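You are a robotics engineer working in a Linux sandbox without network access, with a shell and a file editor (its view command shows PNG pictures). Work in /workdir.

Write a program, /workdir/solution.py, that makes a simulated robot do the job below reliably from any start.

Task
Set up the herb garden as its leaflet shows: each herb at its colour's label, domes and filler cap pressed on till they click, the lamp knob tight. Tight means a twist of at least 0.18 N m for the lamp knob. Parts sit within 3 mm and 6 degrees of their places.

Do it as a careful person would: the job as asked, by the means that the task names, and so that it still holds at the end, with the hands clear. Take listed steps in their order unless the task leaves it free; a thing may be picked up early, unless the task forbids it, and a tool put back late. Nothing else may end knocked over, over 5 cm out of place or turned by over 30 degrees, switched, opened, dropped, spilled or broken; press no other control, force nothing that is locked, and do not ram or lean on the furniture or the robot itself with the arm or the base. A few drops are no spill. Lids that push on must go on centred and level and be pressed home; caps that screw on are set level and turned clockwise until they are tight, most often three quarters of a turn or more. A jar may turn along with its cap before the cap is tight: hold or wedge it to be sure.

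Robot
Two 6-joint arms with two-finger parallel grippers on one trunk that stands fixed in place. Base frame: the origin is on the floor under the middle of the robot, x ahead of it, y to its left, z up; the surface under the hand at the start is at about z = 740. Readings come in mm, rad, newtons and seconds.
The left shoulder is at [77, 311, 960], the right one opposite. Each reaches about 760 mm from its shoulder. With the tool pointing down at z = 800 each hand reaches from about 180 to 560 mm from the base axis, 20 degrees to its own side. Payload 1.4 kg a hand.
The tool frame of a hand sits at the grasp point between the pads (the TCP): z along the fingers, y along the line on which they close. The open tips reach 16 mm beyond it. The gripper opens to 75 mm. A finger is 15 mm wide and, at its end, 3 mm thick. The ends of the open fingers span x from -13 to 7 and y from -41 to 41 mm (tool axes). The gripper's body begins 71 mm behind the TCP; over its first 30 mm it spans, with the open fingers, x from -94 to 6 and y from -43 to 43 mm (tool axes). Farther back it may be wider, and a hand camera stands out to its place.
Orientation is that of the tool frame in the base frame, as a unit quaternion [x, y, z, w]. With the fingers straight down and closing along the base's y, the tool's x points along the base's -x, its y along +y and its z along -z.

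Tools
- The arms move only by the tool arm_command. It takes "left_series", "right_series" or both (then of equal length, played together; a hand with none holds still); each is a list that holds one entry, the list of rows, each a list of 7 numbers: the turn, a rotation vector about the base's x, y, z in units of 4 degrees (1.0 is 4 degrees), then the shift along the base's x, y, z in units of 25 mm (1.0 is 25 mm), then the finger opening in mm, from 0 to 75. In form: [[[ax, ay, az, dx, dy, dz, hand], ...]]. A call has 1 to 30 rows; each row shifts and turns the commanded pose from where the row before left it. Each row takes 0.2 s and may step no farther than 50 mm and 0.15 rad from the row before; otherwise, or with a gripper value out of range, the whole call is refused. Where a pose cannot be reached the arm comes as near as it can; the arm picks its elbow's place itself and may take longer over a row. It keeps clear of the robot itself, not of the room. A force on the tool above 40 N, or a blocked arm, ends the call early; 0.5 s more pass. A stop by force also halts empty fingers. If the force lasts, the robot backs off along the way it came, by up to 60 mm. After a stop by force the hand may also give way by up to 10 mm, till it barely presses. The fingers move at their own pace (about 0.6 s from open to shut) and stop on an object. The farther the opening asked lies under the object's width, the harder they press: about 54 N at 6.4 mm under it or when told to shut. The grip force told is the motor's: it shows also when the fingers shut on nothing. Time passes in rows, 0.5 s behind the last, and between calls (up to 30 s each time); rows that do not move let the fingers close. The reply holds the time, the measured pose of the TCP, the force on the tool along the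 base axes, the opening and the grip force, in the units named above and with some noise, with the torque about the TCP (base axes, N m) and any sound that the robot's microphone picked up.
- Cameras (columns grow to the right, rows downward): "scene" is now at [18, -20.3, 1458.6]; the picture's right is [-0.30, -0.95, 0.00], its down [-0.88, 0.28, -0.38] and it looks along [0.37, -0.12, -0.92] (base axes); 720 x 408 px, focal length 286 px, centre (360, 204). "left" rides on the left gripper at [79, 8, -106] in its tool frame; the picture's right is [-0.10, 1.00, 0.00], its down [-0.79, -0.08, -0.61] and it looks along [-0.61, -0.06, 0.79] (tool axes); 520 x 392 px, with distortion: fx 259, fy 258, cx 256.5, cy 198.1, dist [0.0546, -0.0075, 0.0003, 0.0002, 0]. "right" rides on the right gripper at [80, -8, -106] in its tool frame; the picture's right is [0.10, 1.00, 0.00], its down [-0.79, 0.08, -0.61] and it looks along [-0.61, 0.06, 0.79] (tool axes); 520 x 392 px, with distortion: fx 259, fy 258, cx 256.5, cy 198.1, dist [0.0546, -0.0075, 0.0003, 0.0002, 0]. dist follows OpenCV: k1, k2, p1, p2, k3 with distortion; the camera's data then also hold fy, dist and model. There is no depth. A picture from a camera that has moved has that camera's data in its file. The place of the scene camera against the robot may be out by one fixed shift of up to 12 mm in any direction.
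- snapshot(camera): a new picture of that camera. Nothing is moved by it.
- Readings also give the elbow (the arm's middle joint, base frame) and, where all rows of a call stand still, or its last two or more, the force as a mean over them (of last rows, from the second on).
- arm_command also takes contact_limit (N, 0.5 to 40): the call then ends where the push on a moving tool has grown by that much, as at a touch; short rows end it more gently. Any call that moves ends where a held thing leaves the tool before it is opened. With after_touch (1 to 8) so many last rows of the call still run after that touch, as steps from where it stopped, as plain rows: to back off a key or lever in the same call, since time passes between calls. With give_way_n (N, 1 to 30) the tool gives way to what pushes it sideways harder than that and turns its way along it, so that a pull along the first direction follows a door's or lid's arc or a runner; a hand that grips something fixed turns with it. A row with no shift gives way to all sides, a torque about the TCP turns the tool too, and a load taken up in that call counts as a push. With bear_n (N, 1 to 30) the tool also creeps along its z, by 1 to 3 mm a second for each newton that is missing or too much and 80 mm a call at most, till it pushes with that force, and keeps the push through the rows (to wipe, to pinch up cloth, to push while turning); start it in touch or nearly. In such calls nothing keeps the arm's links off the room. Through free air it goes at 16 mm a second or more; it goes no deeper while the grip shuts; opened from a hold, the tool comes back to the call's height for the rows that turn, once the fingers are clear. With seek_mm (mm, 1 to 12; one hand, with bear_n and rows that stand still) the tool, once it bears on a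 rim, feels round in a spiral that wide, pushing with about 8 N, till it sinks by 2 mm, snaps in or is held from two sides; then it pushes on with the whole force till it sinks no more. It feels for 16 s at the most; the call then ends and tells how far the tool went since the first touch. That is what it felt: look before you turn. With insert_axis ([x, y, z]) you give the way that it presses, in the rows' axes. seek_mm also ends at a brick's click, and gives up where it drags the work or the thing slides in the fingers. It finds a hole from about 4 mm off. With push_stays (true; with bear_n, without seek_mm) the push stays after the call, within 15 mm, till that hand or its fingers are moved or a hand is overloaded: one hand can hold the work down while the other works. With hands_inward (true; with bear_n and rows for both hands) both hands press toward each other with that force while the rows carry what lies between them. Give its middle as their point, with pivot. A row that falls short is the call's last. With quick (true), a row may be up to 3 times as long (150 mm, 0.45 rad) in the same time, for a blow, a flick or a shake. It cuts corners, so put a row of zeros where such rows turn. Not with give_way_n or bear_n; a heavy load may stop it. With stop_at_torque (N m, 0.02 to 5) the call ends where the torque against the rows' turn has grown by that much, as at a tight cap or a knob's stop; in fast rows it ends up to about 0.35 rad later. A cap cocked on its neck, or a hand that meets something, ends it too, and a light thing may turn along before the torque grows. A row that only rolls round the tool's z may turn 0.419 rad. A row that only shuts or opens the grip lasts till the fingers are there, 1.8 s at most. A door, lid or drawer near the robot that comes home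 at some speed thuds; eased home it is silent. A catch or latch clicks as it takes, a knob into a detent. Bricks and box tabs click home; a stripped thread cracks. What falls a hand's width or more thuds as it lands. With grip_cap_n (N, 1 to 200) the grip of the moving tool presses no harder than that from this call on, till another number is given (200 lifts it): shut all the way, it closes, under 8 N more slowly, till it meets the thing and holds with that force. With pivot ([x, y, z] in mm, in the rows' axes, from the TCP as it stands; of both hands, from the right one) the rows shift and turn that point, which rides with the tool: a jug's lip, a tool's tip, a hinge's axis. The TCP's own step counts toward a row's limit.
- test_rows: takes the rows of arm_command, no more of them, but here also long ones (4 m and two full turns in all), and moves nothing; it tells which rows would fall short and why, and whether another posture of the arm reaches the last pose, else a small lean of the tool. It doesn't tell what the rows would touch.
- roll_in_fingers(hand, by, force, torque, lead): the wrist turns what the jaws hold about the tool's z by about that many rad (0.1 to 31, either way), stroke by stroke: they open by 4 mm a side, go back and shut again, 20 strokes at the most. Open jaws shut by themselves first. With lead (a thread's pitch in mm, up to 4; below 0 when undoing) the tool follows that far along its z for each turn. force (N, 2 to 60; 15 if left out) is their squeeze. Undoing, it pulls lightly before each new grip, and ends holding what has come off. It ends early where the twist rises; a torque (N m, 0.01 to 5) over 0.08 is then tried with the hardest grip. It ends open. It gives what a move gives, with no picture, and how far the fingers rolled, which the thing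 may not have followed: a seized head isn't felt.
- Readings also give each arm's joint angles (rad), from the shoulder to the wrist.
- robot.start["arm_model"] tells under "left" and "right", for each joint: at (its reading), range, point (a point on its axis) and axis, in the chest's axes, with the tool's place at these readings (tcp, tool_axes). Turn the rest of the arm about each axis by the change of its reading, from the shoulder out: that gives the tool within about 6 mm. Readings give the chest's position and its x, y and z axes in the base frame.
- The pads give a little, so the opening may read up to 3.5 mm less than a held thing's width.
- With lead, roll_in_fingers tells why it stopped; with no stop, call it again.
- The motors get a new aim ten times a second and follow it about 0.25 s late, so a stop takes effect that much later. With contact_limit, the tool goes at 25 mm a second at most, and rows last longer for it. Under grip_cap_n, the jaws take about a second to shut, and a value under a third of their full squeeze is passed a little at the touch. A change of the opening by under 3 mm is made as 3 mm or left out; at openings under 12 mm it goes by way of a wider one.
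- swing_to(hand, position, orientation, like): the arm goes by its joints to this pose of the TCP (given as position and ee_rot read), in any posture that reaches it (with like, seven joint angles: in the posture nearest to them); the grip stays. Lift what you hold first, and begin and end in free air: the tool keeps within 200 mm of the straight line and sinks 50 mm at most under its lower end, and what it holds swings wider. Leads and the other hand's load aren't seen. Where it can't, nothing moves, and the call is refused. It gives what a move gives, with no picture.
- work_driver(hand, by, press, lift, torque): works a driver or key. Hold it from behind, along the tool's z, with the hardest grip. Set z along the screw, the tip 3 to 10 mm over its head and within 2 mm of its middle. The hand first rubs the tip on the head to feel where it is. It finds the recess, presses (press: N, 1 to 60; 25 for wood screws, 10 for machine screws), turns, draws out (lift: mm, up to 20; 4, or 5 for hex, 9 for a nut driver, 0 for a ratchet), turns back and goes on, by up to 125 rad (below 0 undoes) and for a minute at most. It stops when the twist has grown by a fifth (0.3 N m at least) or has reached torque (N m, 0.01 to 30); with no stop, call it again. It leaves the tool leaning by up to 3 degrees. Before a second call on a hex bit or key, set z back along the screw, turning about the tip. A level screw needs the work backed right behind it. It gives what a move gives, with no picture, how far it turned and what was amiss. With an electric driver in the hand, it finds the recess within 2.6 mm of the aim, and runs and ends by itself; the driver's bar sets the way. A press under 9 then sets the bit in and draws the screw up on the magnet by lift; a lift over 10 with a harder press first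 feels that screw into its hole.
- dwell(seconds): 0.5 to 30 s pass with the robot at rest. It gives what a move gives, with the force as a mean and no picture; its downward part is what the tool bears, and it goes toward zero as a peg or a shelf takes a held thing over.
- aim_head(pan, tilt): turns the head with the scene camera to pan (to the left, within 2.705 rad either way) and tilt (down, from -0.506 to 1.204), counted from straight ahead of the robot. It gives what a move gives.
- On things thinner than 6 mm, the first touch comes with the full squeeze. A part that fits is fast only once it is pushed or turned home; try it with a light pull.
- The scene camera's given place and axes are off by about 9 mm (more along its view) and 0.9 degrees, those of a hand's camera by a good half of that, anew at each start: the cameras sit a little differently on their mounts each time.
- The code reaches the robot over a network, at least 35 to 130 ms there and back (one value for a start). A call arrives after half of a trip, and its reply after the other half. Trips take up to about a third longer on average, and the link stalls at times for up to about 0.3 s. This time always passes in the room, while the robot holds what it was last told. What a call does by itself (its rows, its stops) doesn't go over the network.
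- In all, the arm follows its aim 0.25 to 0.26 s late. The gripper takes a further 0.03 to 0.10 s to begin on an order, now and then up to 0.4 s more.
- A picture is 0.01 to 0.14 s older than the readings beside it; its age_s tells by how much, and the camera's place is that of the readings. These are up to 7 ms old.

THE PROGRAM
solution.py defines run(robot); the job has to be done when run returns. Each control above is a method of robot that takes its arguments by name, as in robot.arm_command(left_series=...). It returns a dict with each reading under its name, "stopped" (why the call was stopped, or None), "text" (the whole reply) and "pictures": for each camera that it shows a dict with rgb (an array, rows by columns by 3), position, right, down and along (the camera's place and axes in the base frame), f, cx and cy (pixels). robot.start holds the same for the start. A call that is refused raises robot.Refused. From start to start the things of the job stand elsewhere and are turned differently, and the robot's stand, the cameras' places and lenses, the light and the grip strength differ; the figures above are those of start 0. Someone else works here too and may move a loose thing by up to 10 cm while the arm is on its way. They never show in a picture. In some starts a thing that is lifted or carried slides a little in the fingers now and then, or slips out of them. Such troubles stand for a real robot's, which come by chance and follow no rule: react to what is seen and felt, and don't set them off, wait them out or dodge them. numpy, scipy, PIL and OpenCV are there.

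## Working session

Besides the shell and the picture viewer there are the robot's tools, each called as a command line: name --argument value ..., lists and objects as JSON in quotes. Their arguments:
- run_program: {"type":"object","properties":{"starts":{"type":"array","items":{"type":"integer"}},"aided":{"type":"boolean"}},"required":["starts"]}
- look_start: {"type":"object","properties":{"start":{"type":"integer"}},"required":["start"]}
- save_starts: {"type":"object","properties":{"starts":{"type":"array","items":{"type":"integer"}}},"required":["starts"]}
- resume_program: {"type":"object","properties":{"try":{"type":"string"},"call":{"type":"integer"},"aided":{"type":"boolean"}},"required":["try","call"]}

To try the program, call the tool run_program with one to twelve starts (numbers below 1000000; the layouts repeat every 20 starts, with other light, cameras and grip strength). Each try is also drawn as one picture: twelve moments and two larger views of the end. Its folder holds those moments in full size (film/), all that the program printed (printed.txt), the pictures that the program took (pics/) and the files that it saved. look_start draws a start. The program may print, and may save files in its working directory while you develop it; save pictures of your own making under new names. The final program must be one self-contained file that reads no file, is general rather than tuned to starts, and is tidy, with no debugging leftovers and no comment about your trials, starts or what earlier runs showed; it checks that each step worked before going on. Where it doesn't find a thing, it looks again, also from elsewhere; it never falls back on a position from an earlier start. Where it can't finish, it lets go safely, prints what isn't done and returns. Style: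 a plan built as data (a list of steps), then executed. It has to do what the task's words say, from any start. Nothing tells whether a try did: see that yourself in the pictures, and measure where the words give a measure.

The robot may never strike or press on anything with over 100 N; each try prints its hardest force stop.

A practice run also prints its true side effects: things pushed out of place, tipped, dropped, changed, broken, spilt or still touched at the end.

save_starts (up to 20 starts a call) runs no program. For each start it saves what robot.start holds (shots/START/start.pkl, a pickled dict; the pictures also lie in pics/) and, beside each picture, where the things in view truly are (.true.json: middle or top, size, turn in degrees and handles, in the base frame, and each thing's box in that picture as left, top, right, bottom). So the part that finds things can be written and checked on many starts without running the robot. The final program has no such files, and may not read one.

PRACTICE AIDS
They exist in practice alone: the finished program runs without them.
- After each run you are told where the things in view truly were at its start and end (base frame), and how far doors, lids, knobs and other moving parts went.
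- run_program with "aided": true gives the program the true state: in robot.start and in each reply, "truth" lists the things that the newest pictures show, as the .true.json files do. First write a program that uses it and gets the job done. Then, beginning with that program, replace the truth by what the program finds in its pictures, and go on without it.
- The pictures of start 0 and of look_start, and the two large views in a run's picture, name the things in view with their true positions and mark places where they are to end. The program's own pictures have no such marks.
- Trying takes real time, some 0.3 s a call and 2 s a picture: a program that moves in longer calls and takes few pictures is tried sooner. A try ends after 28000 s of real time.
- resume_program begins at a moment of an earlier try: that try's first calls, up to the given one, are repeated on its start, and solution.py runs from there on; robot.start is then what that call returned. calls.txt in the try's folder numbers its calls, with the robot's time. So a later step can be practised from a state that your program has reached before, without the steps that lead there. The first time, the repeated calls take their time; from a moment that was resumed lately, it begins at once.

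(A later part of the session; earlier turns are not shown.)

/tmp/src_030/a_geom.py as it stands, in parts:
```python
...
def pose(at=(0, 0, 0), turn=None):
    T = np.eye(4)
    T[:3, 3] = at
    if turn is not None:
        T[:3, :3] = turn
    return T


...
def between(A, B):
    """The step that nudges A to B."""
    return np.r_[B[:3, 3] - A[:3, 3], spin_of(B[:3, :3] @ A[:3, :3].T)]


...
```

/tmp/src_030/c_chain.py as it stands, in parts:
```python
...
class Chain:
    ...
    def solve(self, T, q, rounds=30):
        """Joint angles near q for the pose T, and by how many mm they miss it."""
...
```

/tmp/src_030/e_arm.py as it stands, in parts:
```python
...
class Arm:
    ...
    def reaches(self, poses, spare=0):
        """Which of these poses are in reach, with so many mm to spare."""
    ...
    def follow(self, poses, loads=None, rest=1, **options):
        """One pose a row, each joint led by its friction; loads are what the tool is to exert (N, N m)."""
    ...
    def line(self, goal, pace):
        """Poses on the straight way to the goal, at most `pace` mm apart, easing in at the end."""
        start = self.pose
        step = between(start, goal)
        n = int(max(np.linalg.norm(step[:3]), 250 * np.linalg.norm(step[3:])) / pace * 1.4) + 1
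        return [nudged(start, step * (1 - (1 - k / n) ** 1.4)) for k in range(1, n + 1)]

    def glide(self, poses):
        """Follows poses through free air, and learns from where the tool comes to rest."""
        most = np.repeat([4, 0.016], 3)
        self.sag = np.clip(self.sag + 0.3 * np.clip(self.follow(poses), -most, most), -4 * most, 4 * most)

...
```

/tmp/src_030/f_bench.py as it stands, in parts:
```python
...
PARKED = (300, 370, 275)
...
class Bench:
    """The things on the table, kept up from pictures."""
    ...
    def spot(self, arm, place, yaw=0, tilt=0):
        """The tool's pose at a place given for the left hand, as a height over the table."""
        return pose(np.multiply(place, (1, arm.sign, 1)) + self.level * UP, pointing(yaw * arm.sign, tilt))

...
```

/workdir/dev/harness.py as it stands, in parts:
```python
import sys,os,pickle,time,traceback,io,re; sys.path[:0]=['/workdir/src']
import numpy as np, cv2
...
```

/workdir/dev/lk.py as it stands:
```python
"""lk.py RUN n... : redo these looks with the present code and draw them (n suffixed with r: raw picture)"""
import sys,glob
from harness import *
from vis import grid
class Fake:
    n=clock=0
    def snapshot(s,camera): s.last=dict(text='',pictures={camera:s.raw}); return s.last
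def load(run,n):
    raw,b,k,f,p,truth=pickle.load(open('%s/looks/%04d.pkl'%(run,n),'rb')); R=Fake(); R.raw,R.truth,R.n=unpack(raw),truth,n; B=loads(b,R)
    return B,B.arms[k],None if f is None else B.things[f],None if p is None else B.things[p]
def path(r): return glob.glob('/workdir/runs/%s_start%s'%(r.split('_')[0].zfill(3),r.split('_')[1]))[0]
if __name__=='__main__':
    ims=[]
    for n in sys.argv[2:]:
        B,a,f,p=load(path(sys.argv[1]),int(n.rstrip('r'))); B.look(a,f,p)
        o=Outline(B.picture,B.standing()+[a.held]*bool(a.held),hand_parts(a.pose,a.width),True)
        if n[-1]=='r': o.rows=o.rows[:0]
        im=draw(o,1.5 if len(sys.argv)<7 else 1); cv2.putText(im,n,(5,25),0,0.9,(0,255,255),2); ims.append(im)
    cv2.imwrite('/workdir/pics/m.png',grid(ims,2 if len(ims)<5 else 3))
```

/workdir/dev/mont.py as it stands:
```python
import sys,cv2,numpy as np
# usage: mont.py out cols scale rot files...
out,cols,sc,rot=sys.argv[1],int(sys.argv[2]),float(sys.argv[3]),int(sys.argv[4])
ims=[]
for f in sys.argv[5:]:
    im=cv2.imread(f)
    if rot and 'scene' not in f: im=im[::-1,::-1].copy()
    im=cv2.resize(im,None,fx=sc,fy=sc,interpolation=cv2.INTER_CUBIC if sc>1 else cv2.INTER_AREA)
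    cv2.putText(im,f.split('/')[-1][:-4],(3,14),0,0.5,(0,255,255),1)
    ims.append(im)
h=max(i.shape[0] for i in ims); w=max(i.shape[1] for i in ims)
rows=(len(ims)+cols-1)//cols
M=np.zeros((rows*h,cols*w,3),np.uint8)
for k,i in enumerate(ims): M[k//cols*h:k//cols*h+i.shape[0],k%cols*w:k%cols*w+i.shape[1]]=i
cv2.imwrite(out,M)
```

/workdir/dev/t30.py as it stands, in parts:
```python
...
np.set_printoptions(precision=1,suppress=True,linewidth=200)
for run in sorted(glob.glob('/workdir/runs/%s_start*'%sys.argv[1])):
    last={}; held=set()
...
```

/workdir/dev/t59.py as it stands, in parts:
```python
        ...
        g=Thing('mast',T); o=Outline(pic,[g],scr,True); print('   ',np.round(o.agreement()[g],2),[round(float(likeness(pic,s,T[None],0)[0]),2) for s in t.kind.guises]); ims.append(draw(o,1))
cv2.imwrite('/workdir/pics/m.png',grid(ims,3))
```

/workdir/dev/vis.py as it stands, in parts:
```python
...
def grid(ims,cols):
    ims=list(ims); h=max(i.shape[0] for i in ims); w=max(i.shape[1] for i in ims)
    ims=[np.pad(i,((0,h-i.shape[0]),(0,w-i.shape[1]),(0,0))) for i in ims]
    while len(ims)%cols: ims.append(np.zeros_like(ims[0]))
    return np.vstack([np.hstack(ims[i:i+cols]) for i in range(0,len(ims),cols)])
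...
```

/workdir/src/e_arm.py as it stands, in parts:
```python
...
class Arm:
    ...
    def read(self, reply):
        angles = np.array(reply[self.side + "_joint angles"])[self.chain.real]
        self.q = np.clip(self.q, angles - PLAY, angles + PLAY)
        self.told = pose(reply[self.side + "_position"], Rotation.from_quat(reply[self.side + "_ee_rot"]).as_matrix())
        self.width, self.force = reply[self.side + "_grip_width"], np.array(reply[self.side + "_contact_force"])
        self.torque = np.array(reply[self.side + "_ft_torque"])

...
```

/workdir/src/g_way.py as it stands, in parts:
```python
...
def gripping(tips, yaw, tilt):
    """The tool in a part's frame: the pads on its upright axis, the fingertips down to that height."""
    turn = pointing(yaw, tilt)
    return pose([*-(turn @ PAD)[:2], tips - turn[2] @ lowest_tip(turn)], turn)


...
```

View /workdir/runs/036_start54/film.png

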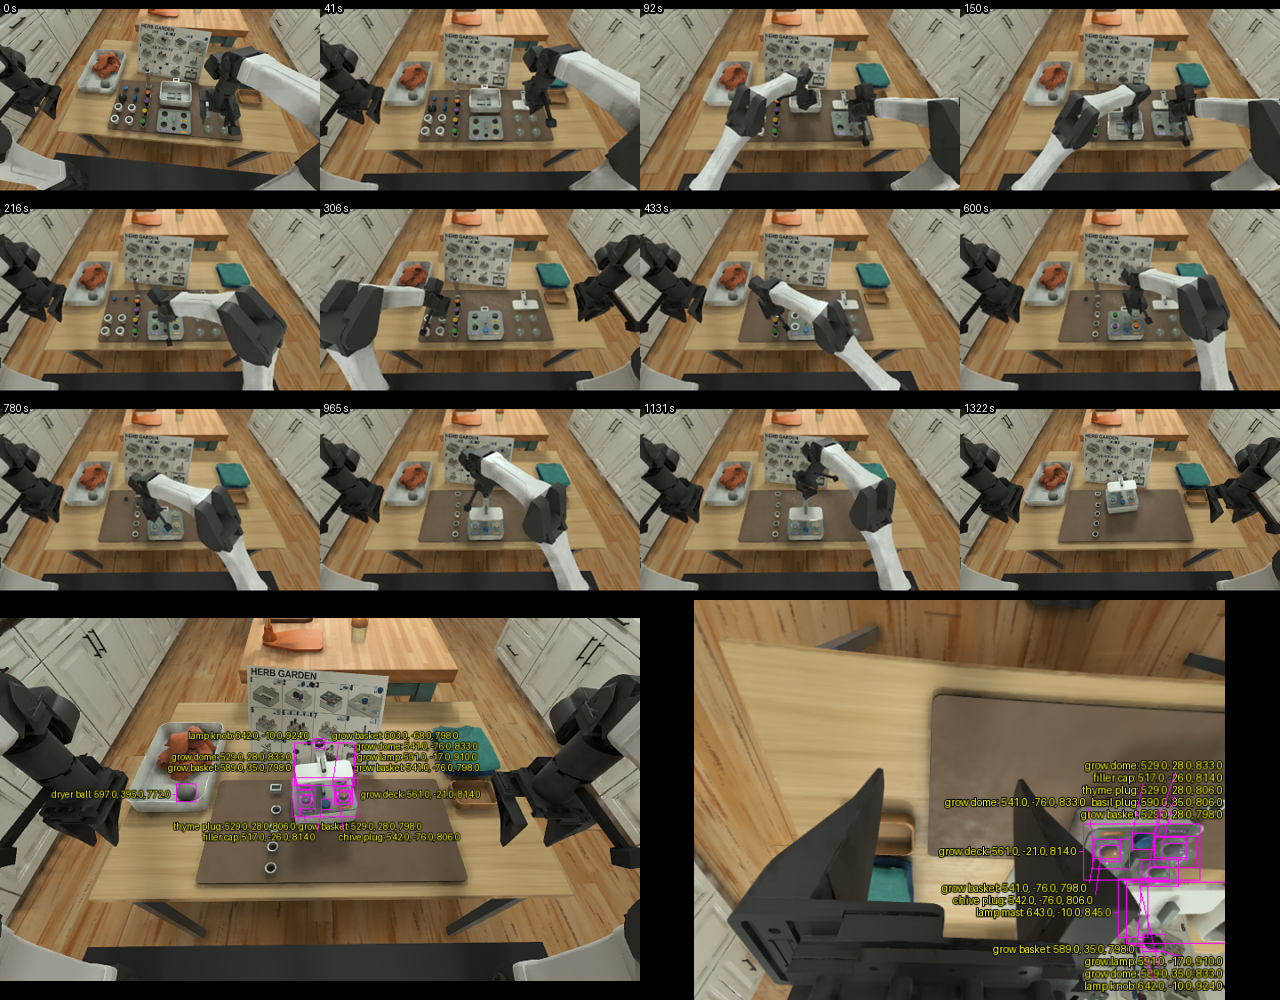

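```bash
cd /workdir && cat > dev/ends.py <<'E'
"""ends.py RUN : for each try, the hand's picture nearest to a given pose, late in the run"""
import sys,glob,json,cv2,numpy as np
from vis import grid
run=sys.argv[1]; ims=[]; ims2=[]
for d in sorted(glob.glob('/workdir/runs/%s_start*'%run),key=lambda s:int(s.split('start')[-1])):
    fs=sorted(glob.glob(d+'/pics/*_right.json')+glob.glob(d+'/pics/*_left.json'))
    J=[json.load(open(f)) for f in fs]
    P=np.array([j['position'] for j in J])
    # first picture high over the deck after the last dome (mast carried in)
    late=[k for k in range(len(fs)) if k>0.55*len(fs) and P[k,2]>1000]
    k=late[0]
    for lst,kk in ((ims,k-int(sys.argv[2])),(ims2,len(fs)-int(sys.argv[3]))):
        im=cv2.imread(fs[kk][:-5]+'.png')[::-1,::-1].copy(); cv2.putText(im,d.split('start')[-1]+' '+fs[kk].split('/')[-1][:-5],(5,20),0,0.6,(0,255,255),2); lst.append(im)
cv2.imwrite('/workdir/pics/m.png',grid(ims,4)); cv2.imwrite('/workdir/pics/m2.png',grid(ims2,4))
E
cd dev && cat ../runs/036_start54/pics/829_right.json | head -c 600; python ends.py 036 0 12
```

```text
{"position": [416.8, -115.7, 899.2], "right": [-0.9369, -0.2462, -0.2484], "down": [-0.3487, 0.7116, 0.6099], "along": [0.0265, 0.658, -0.7525], "f": 259.0, "cx": 256.5, "cy": 198.1, "fy": 258.0, "dist": [0.0546, -0.0075, 0.0003, 0.0002, 0], "model": "radial", "age_s": 0.042}
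```

View /workdir/pics/m.png

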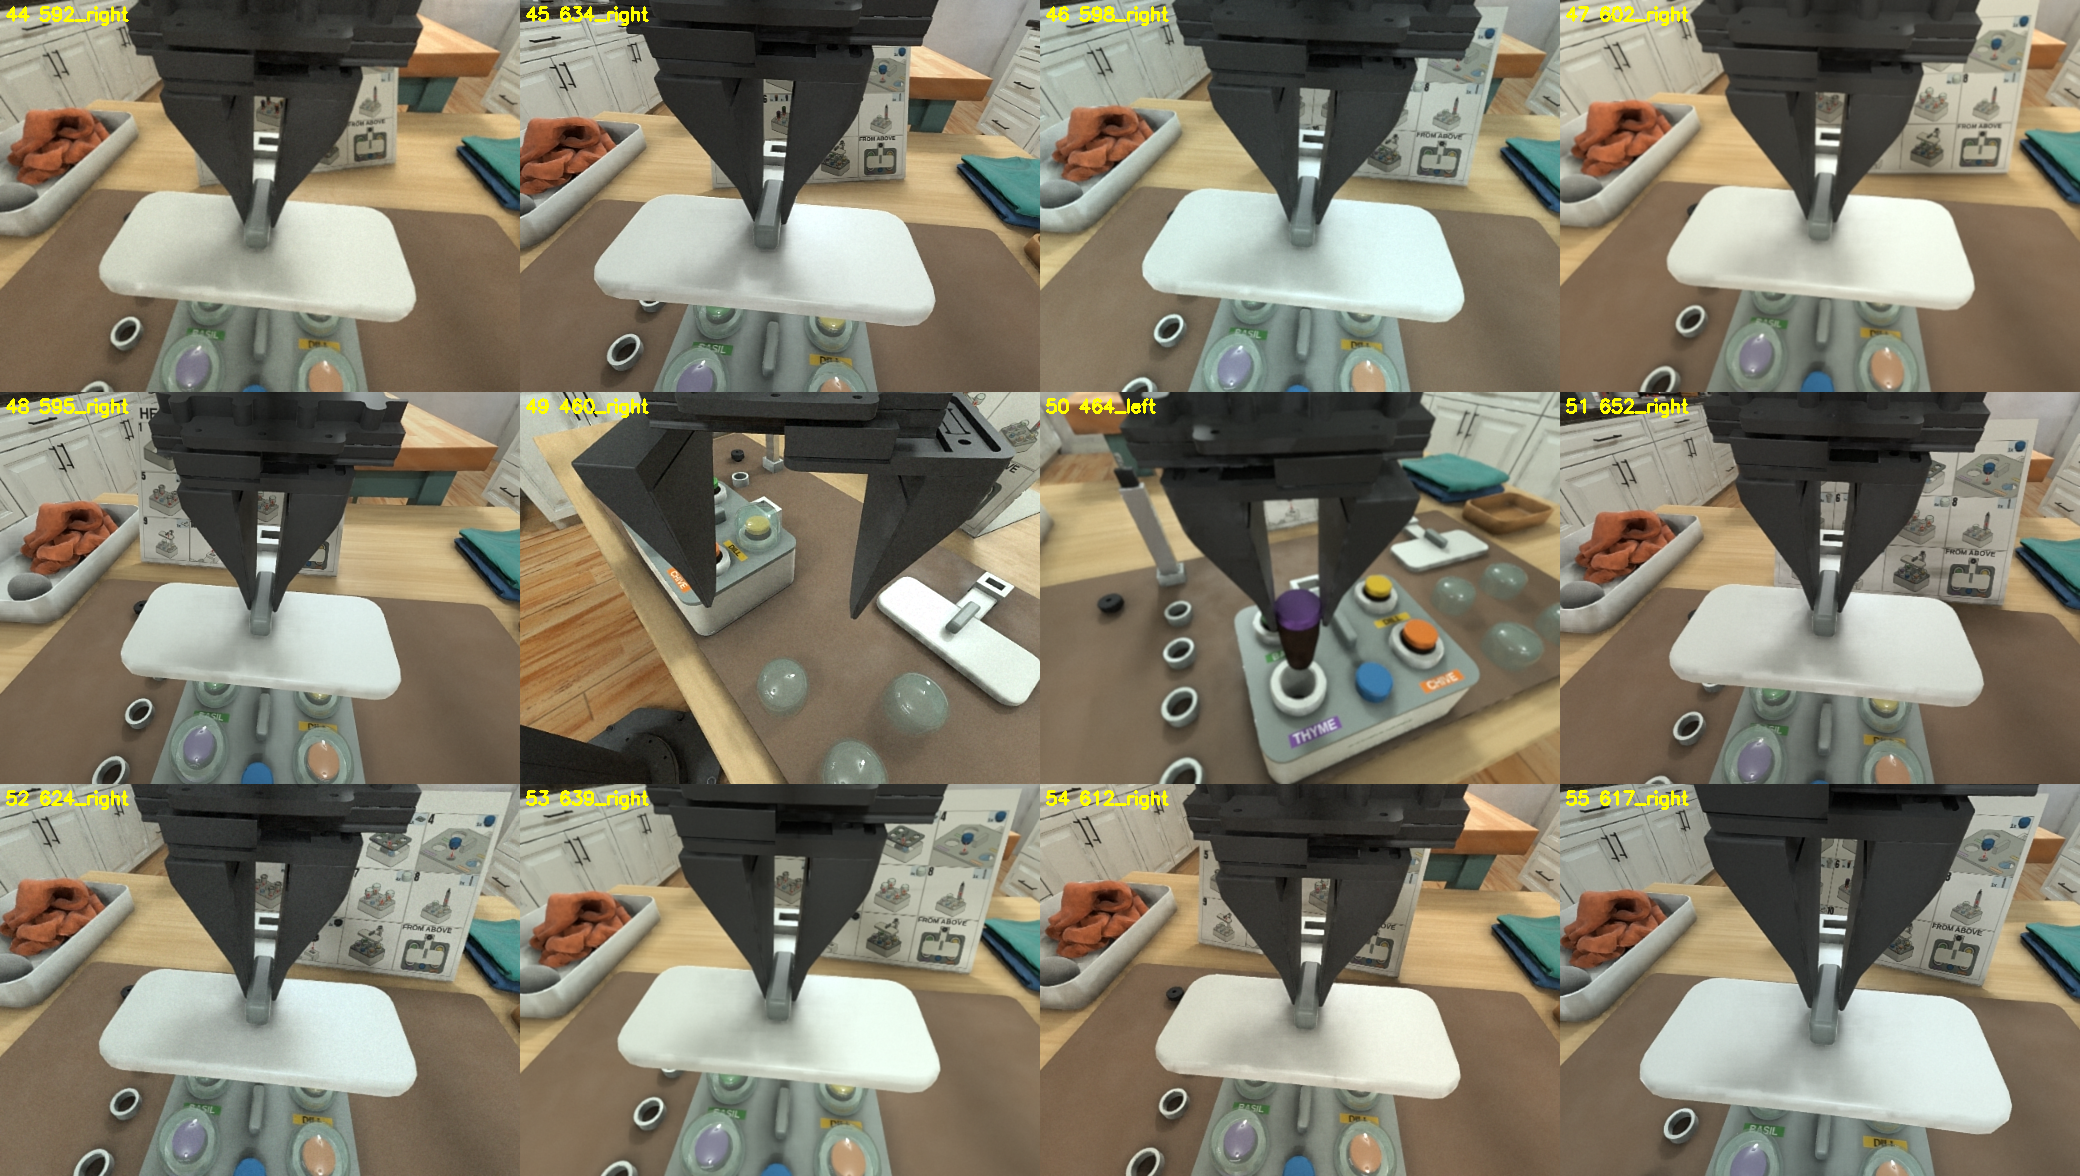

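View /workdir/pics/m2.png

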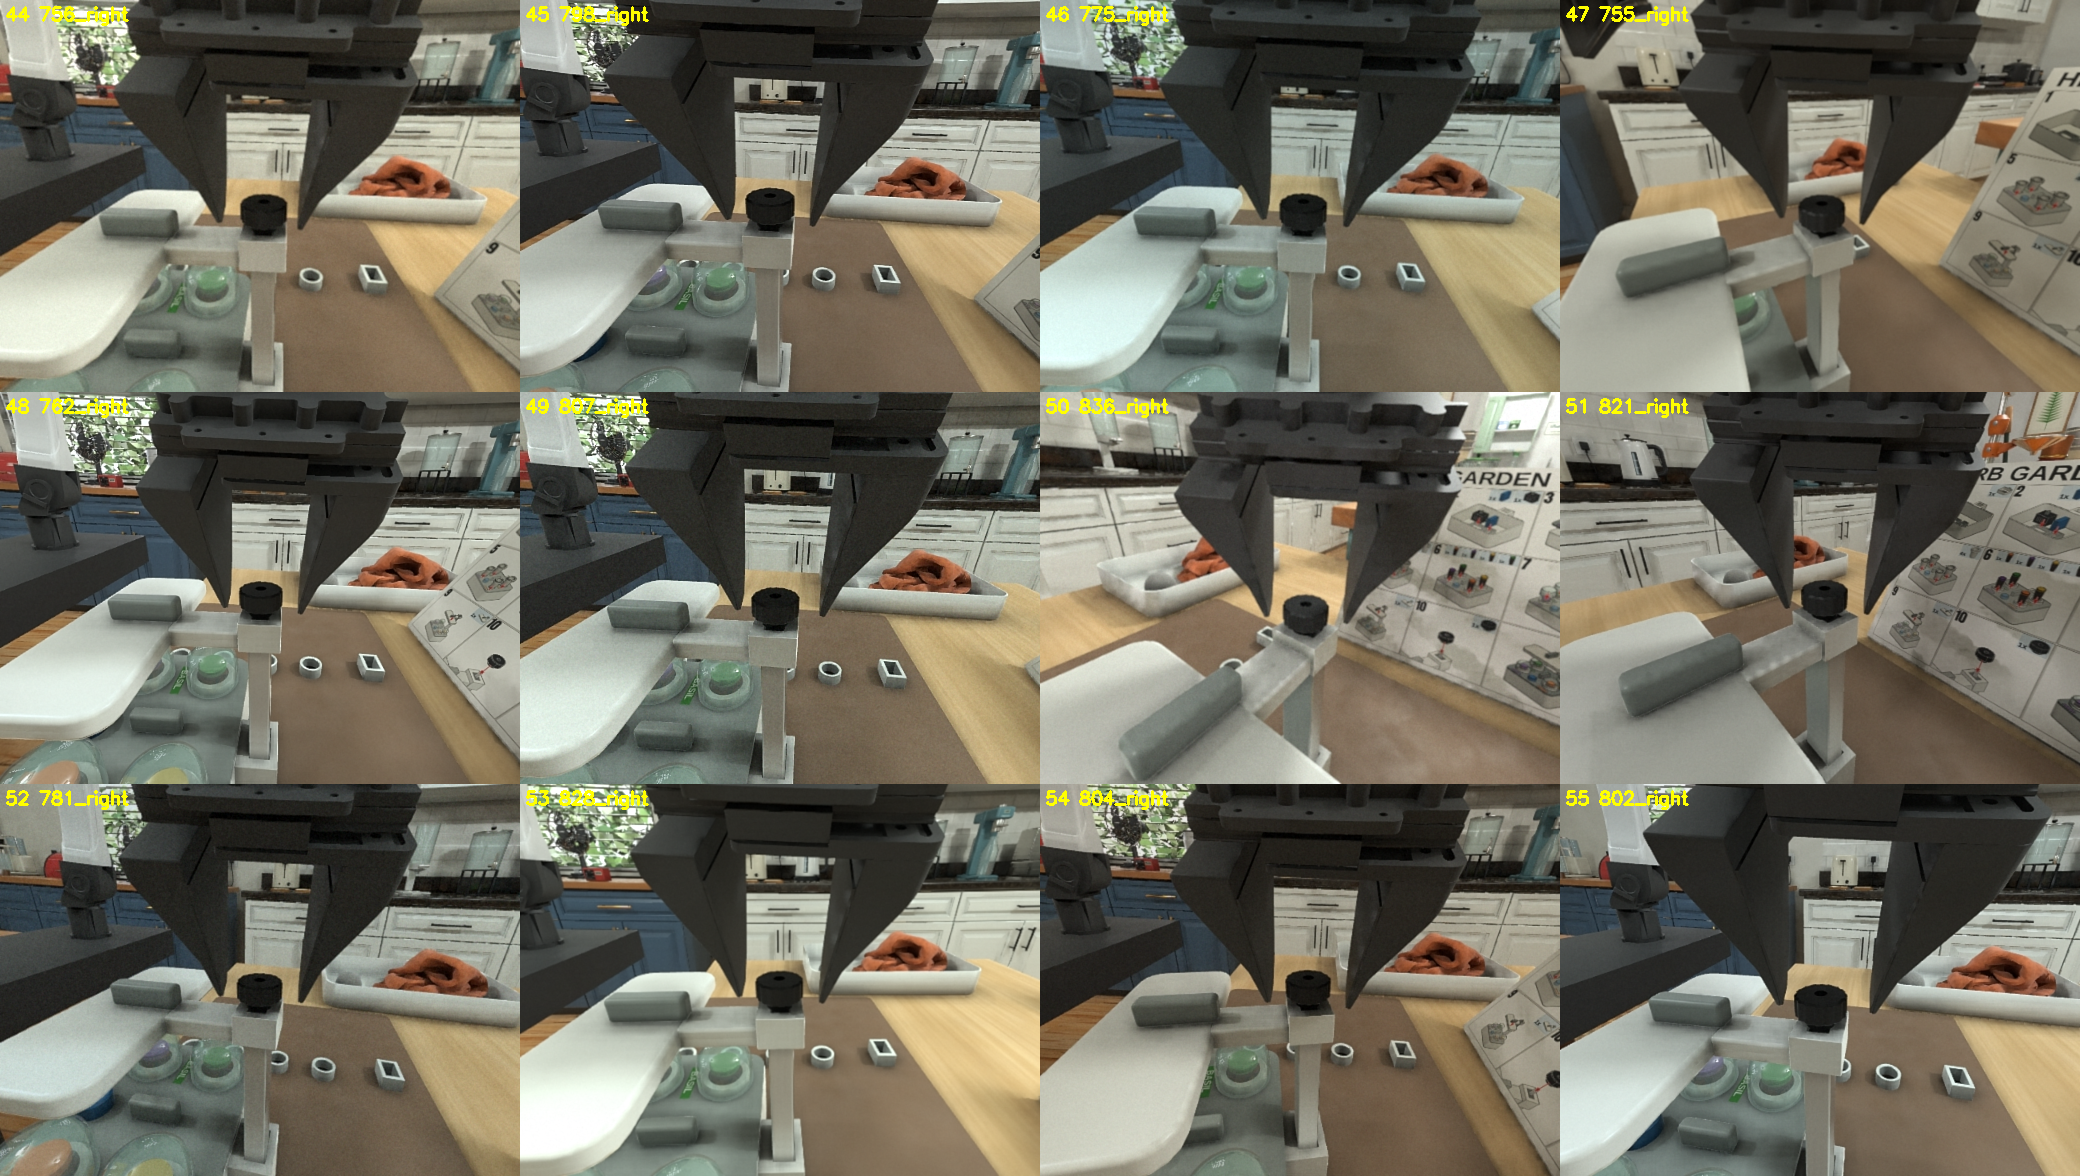

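```bash
cd /workdir && cat > dev/ends.py <<'E'
"""ends.py RUN : for each try, the left hand's last picture over the deck (the mast just placed), and the last knob picture"""
import sys,glob,json,cv2,numpy as np
from vis import grid
run=sys.argv[1]; ims=[]
num=lambda f:int(f.split('/')[-1].split('_')[0])
for d in sorted(glob.glob('/workdir/runs/%s_start*'%run),key=lambda s:int(s.split('start')[-1])):
    fs=sorted(glob.glob(d+'/pics/*_right.json')+glob.glob(d+'/pics/*_left.json'),key=num)
    J=[json.load(open(f)) for f in fs]
    P=np.array([j['position'] for j in J])
    k=[k for k in range(len(fs)) if k>0.65*len(fs) and P[k,2]>1030 and abs(P[k,1]+38)<60][0]
    k=[i for i in range(k) if abs(P[i,1]+38)<130 and P[i,0]<450][-int(sys.argv[2])]
    im=cv2.imread(fs[k][:-5]+'.png')[::-1,::-1].copy(); cv2.putText(im,d.split('start')[-1]+' '+fs[k].split('/')[-1][:-5],(5,20),0,0.6,(0,255,255),2); ims.append(im)
cv2.imwrite('/workdir/pics/m.png',grid(ims,4))
E
cd dev && python ends.py 036 5; cd ../runs/036_start54; python - <<'E'
import glob,json
for f in sorted(glob.glob('pics/*_right.json')):
    n=int(f[5:].split('_')[0])
    if n>=596: print(n,[round(x) for x in json.load(open(f))['position']],end='; ')
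E
```

```text
600 [447, -288, 994]; 602 [426, -228, 997]; 604 [423, -254, 889]; 606 [424, -256, 867]; 609 [424, -256, 867]; 612 [304, -36, 1076]; 615 [302, -39, 1038]; 617 [304, -39, 1030]; 619 [304, -40, 1017]; 623 [304, -39, 1045]; 649 [526, -139, 1035]; 651 [524, -143, 1008]; 657 [521, -144, 1004]; 664 [523, -145, 1002]; 668 [360, 43, 999]; 671 [524, -143, 1001]; 677 [524, -143, 997]; 684 [525, -143, 996]; 688 [365, 44, 998]; 691 [523, -140, 997]; 693 [525, -142, 1000]; 700 [525, -142, 997]; 707 [525, -141, 997]; 711 [363, 46, 998]; 715 [526, -142, 997]; 721 [524, -142, 994]; 728 [526, -142, 995]; 732 [366, 45, 998]; 736 [524, -142, 995]; 742 [524, -143, 993]; 748 [524, -144, 993]; 753 [363, 43, 998]; 756 [526, -143, 992]; 760 [486, -152, 991]; 764 [532, -145, 997]; 767 [542, -137, 1001]; 770 [558, -125, 999]; 772 [558, -125, 999]; 775 [492, -152, 1024]; 778 [498, -152, 1006]; 781 [500, -150, 1005]; 784 [504, -150, 1006]; 787 [515, -145, 986]; 789 [502, -151, 1051]; 793 [504, -148, 991]; 796 [504, -148, 996]; 800 [431, -132, 992]; 804 [502, -151, 993]; 806 [501, -148, 994]; 810 [485, -150, 995]; 813 [279, -148, 931]; 815 [300, -146, 896]; 817 [318, -143, 903]; 819 [343, -137, 904]; 821 [373, -129, 905]; 823 [400, -122, 906]; 825 [420, -116, 908]; 827 [438, -113, 910]; 829 [417, -116, 899]; 
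```

View /workdir/pics/m.png

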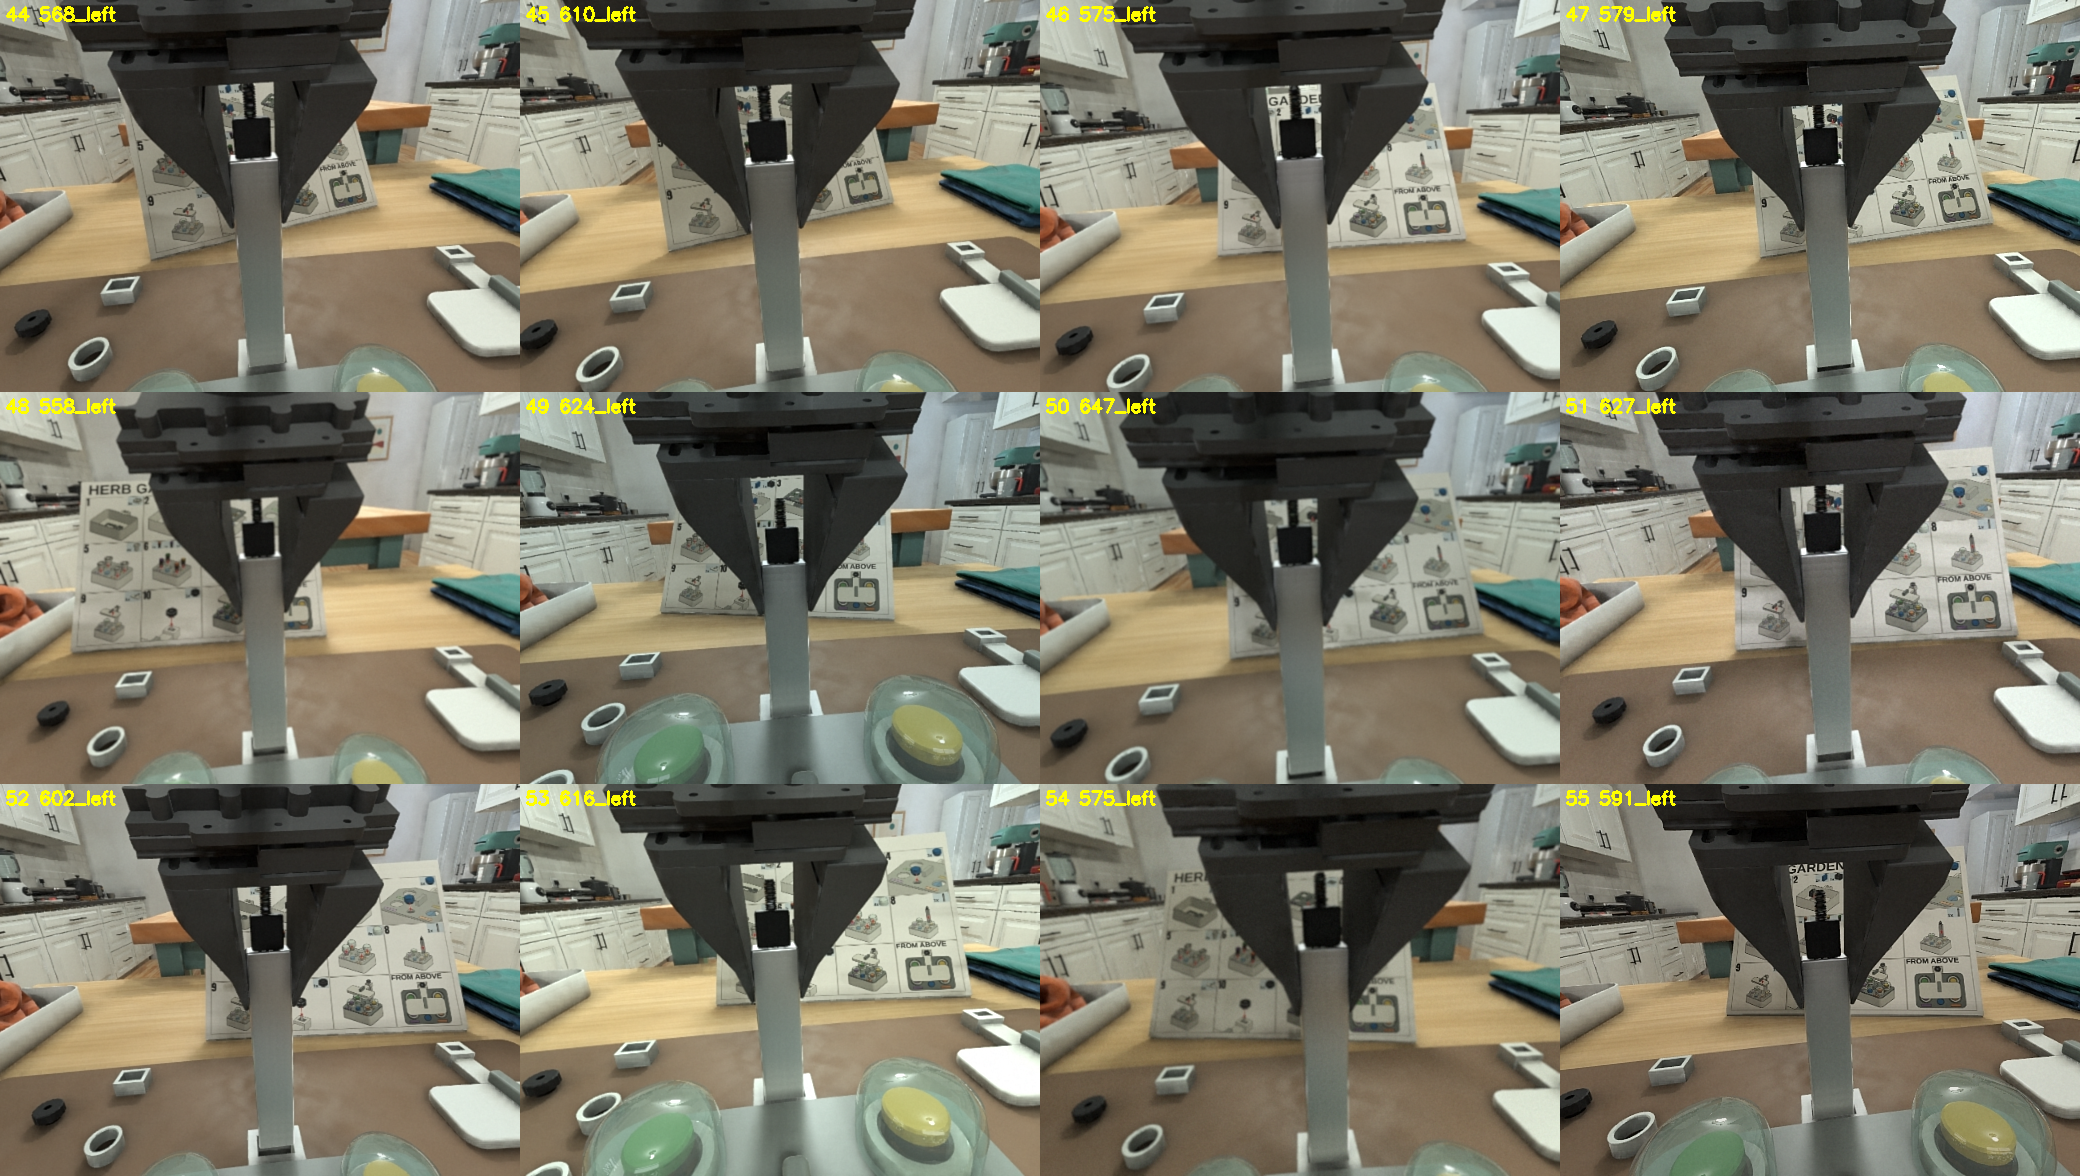

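```bash
cd /workdir/runs/036_start54/pics && python /workdir/dev/mont.py /workdir/pics/m.png 4 0.9 1 756_right.png 760_right.png 764_right.png 767_right.png 770_right.png 775_right.png 778_right.png 781_right.png 784_right.png 787_right.png 789_right.png 793_right.png; sed -n 700,745p ../calls.txt | tr '\n' ';'
```

```text
700 1203.5 s snapshot;701 1206.2 s arm_command;702 1208.3 s arm_command;703 1209.5 s arm_command;704 1209.7 s snapshot;705 1214.5 s arm_command;706 1215.7 s arm_command;707 1217.0 s arm_command;708 1217.1 s snapshot;709 1218.9 s arm_command;710 1220.3 s arm_command;711 1220.4 s snapshot;712 1224.2 s arm_command;713 1226.0 s arm_command;714 1226.1 s snapshot;715 1230.2 s arm_command;716 1230.3 s snapshot;717 1234.4 s arm_command;718 1237.1 s arm_command;719 1237.2 s snapshot;720 1240.1 s arm_command;721 1241.3 s arm_command;722 1241.5 s snapshot;723 1243.6 s arm_command;724 1244.8 s arm_command;725 1244.9 s snapshot;726 1247.0 s arm_command;727 1248.2 s arm_command;728 1248.3 s snapshot;729 1250.3 s arm_command;730 1251.6 s arm_command;731 1251.8 s snapshot;732 1254.8 s arm_command;733 1254.9 s snapshot;734 1257.3 s arm_command;735 1258.3 s arm_command;736 1258.5 s snapshot;737 1260.1 s arm_command;738 1261.2 s arm_command;739 1261.4 s snapshot;740 1263.6 s arm_command;741 1267.3 s arm_command;742 1268.6 s arm_command;743 1268.7 s snapshot;744 1272.4 s arm_command;745 1273.5 s arm_command;
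```

View /workdir/pics/m.png

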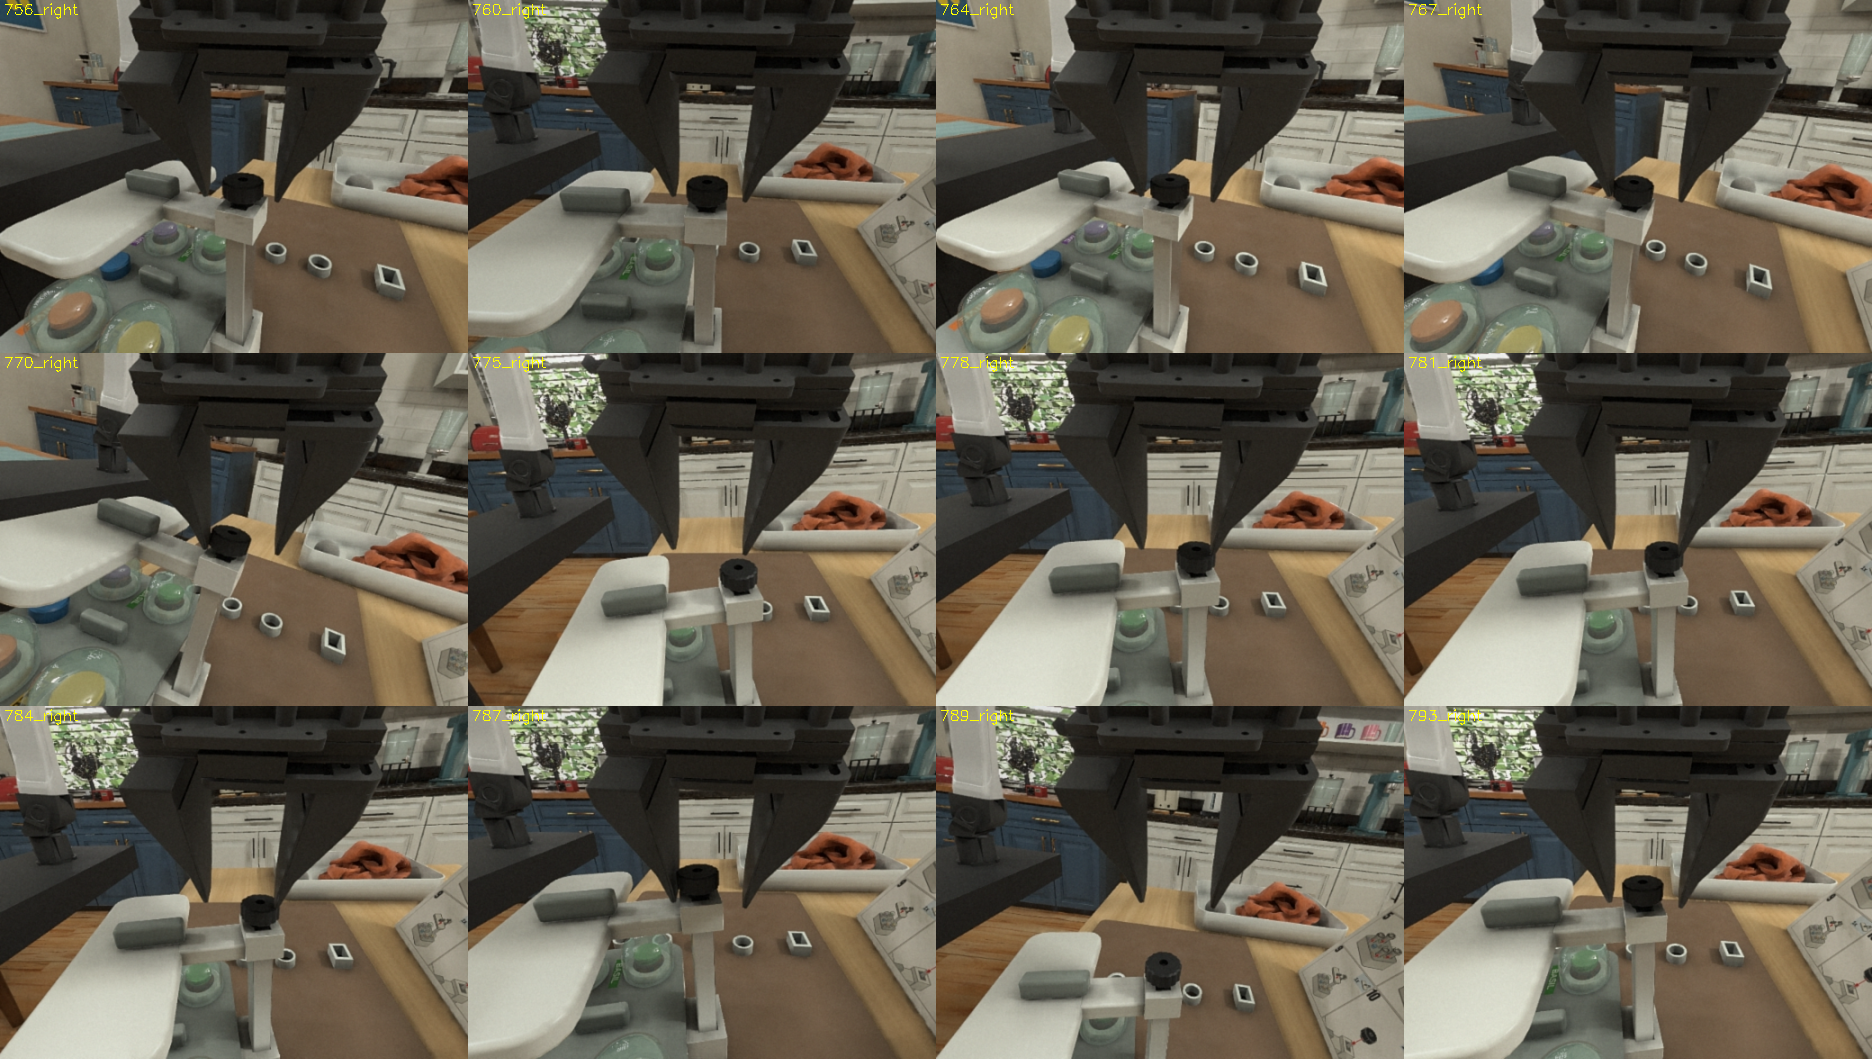

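```bash
cd /workdir/dev && cat > t62.py <<'E'
from lk import *
np.set_printoptions(precision=3,suppress=True,linewidth=200)
for r,ns in (('33_14',(725,728,730,799,807,813,821,824,826,829,832,835)),):
  for n in ns:
    B,a,f,p=load(path(r),n)
    qa,m=a.ideal.solve(a.aim,a.q); qt,m2=a.ideal.solve(a.told,a.q)
    print(n,'q',a.q,'qaim',qa,'aim-told',qa-qt,'told-q',qt-a.q,'way',a.way)
rows=pickle.load(open('/tmp/rows.pkl','rb'))
q=np.array([r[3] for r in rows]); e=np.array([np.linalg.norm(r[4][:3]) for r in rows])
print('q3 bins')
for lo in np.arange(1.1,1.55,0.025):
    m=(q[:,3]>=lo)&(q[:,3]<lo+0.025)&(q[:,5]<-1)
    if m.any(): print('%.3f'%lo,m.sum(),np.percentile(e[m],[50,90,100]))
for r,x in zip(rows,e):
    if x>11 and r[3][5]<-1 and r[3][3]>1: print(r[0],r[1],r[2],r[3],r[4],r[5][:3,3].round(),r[6])
E
python t62.py
```

```text
725 q [ 0.495  0.87   0.59   1.337  1.071 -1.4  ] qaim [ 0.503  0.879  0.584  1.464  1.066 -1.4  ] aim-told [ 0.005  0.007 -0.005  0.125 -0.004 -0.001] told-q [ 0.003  0.002 -0.001  0.001 -0.001  0.   ] way [ 1.  1. -1.  1. -1. -1.]
728 q [ 0.489  0.814  0.785  1.312  1.052 -1.403] qaim [ 0.483  0.834  0.767  1.323  1.06  -1.405] aim-told [-0.005  0.021 -0.024  0.013  0.007 -0.003] told-q [-0.001 -0.002  0.006 -0.002  0.001  0.001] way [-1.  1.  1. -1.  1. -1.]
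730 q [ 0.482  0.811  0.81   1.309  1.054 -1.414] qaim [ 0.476  0.788  0.822  1.298  1.061 -1.416] aim-told [-0.004 -0.021  0.011 -0.011  0.008 -0.003] told-q [-0.002 -0.002  0.001  0.     0.     0.001] way [-1. -1.  1. -1.  1. -1.]
799 q [ 0.47   0.849  0.766  1.34   1.021 -1.424] qaim [ 0.473  0.836  0.806  1.314  1.022 -1.417] aim-told [ 0.005 -0.011  0.035 -0.023  0.002  0.008] told-q [-0.003 -0.001  0.005 -0.003 -0.001 -0.001] way [-1.  1. -1.  1. -1. -1.]
807 q [ 0.476  0.847  0.766  1.34   1.03  -1.417] qaim [ 0.492  0.802  0.829  1.294  1.041 -1.4  ] aim-told [ 0.013 -0.042  0.058 -0.044  0.011  0.016] told-q [ 0.002 -0.003  0.005 -0.002  0.001  0.002] way [ 1. -1.  1. -1.  1.  1.]
813 q [ 0.477  0.863  0.749  1.351  1.028 -1.417] qaim [ 0.481  0.837  0.811  1.306  1.03  -1.408] aim-told [ 0.005 -0.024  0.054 -0.04   0.001  0.007] told-q [-0.002 -0.002  0.008 -0.005  0.     0.001] way [-1.  1. -1.  1. -1. -1.]
821 q [ 0.473  0.856  0.724  1.358  1.02  -1.419] qaim [ 0.489  0.81   0.806  1.3    1.034 -1.401] aim-told [ 0.015 -0.044  0.08  -0.057  0.013  0.018] told-q [ 0.002 -0.001  0.002 -0.001  0.     0.   ] way [ 1. -1. -1. -1.  1.  1.]
824 q [ 0.47   0.922  0.621  1.342  1.004 -1.414] qaim [ 0.474  0.889  0.722  1.379  1.023 -1.415] aim-told [ 0.006 -0.031  0.092  0.042  0.02  -0.003] told-q [-0.002 -0.002  0.009 -0.005 -0.002  0.003] way [-1.  1. -1.  1.  1. -1.]
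826 q [ 0.47   0.922  0.623  1.342  1.004 -1.414] qaim [ 0.474  0.889  0.722  1.379  1.023 -1.415] aim-told [ 0.006 -0.035  0.1    0.035  0.021 -0.001] told-q [-0.002  0.002 -0.001  0.002 -0.003  0.001] way [-1.  1. -1.  1.  1. -1.]
829 q [ 0.471  0.851  0.635  1.347  1.044 -1.185] qaim [ 0.486  0.825  0.7    1.358  1.06  -1.165] aim-told [ 0.013 -0.023  0.06   0.013  0.016  0.02 ] told-q [ 0.002 -0.004  0.006 -0.003 -0.     0.   ] way [ 1.  1. -1.  1.  1.  1.]
832 q [ 0.473  0.786  0.885  1.213  1.046 -1.183] qaim [ 0.489  0.773  0.942  1.168  1.063 -1.162] aim-told [ 0.014 -0.015  0.057 -0.046  0.016  0.023] told-q [ 0.001  0.001 -0.     0.     0.    -0.001] way [ 1.  1.  1. -1.  1.  1.]
835 q [ 0.473  0.769  0.906  1.19   1.046 -1.187] qaim [ 0.49   0.731  0.954  1.148  1.053 -1.169] aim-told [ 0.014 -0.036  0.048 -0.041  0.007  0.017] told-q [ 0.004 -0.002  0.    -0.    -0.     0.001] way [ 1. -1. -1. -1. -1.  1.]
q3 bins
1.125 2 [5.813 7.287 7.655]
1.150 4 [7.678 8.507 8.657]
1.175 1 [7.412 7.412 7.412]
1.200 4 [6.065 6.659 6.691]
1.225 7 [5.328 6.069 6.189]
1.250 17 [5.122 6.274 7.105]
1.275 28 [5.299 6.238 6.422]
1.300 21 [5.891 6.664 8.138]
1.325 44 [ 5.451  6.916 30.51 ]
1.350 21 [5.815 6.387 6.655]
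1.375 9 [5.159 6.314 6.548]
1.400 12 [4.849 6.213 7.163]
1.425 6 [4.8   5.456 5.83 ]
1.450 1 [5.892 5.892 5.892]
1.475 1 [4.828 4.828 4.828]
033_start14 0725 1 [ 0.495  0.87   0.59   1.337  1.071 -1.4  ] [-25.987 -11.518 -11.083  -3.378   6.403   0.434] [513. -23. 976.] False
033_start14 0824 1 [ 0.47   0.922  0.621  1.342  1.004 -1.414] [-16.734 -12.272 -11.226  -3.034   4.652   0.246] [507. -27. 943.] False
033_start14 0826 1 [ 0.47   0.922  0.623  1.342  1.004 -1.414] [-16.634 -12.072 -11.026  -3.006   4.499   0.201] [507. -27. 942.] False
```

```bash
cd /workdir && cat > solution.py <<'E'
import sys,os; sys.path[:0]=['/workdir/src','/workdir/dev']
from i_job import *
np.set_printoptions(precision=3,suppress=True,linewidth=200)
def run(robot):
    B=Bench(robot); a=B.arms[1]; out=open('log.txt','w')
    B.arms[0].glide(B.arms[0].line(B.spot(B.arms[0],PARKED),35))
    def hold(yaw,x,z,tilt=30): return pose((x,-38,z))@gripping(5.5,yaw,tilt)
    a.opening=42
    a.glide(a.line(hold(60,470,950),25))
    for x,z in ((478,920),(478,945),(465,920),(488,920)):
        for yaw in (60,78,90,96,102,108,114,120,108,96,78):
            T=hold(yaw,x,z); a.heard=''
            if not a.reaches([T])[0]: print(x,z,yaw,'no',file=out); continue
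            try: a.follow(a.line(T,8),rest=3)
            except Trouble as t: print(t,file=out)
            qa=a.ideal.solve(a.aim,a.q)[0]
            print(x,z,yaw,'q',a.q,'aim-q',qa-a.q,'miss',between(a.told,a.aim)[:3].round(1),'F',a.force,a.torque,file=out)
            if np.abs(qa-a.q).max()>0.06: print('   TEXT',a.heard[:900].replace('\n',' | '),file=out)
            out.flush()
    print('done')
E
```

```text
(no output)
```

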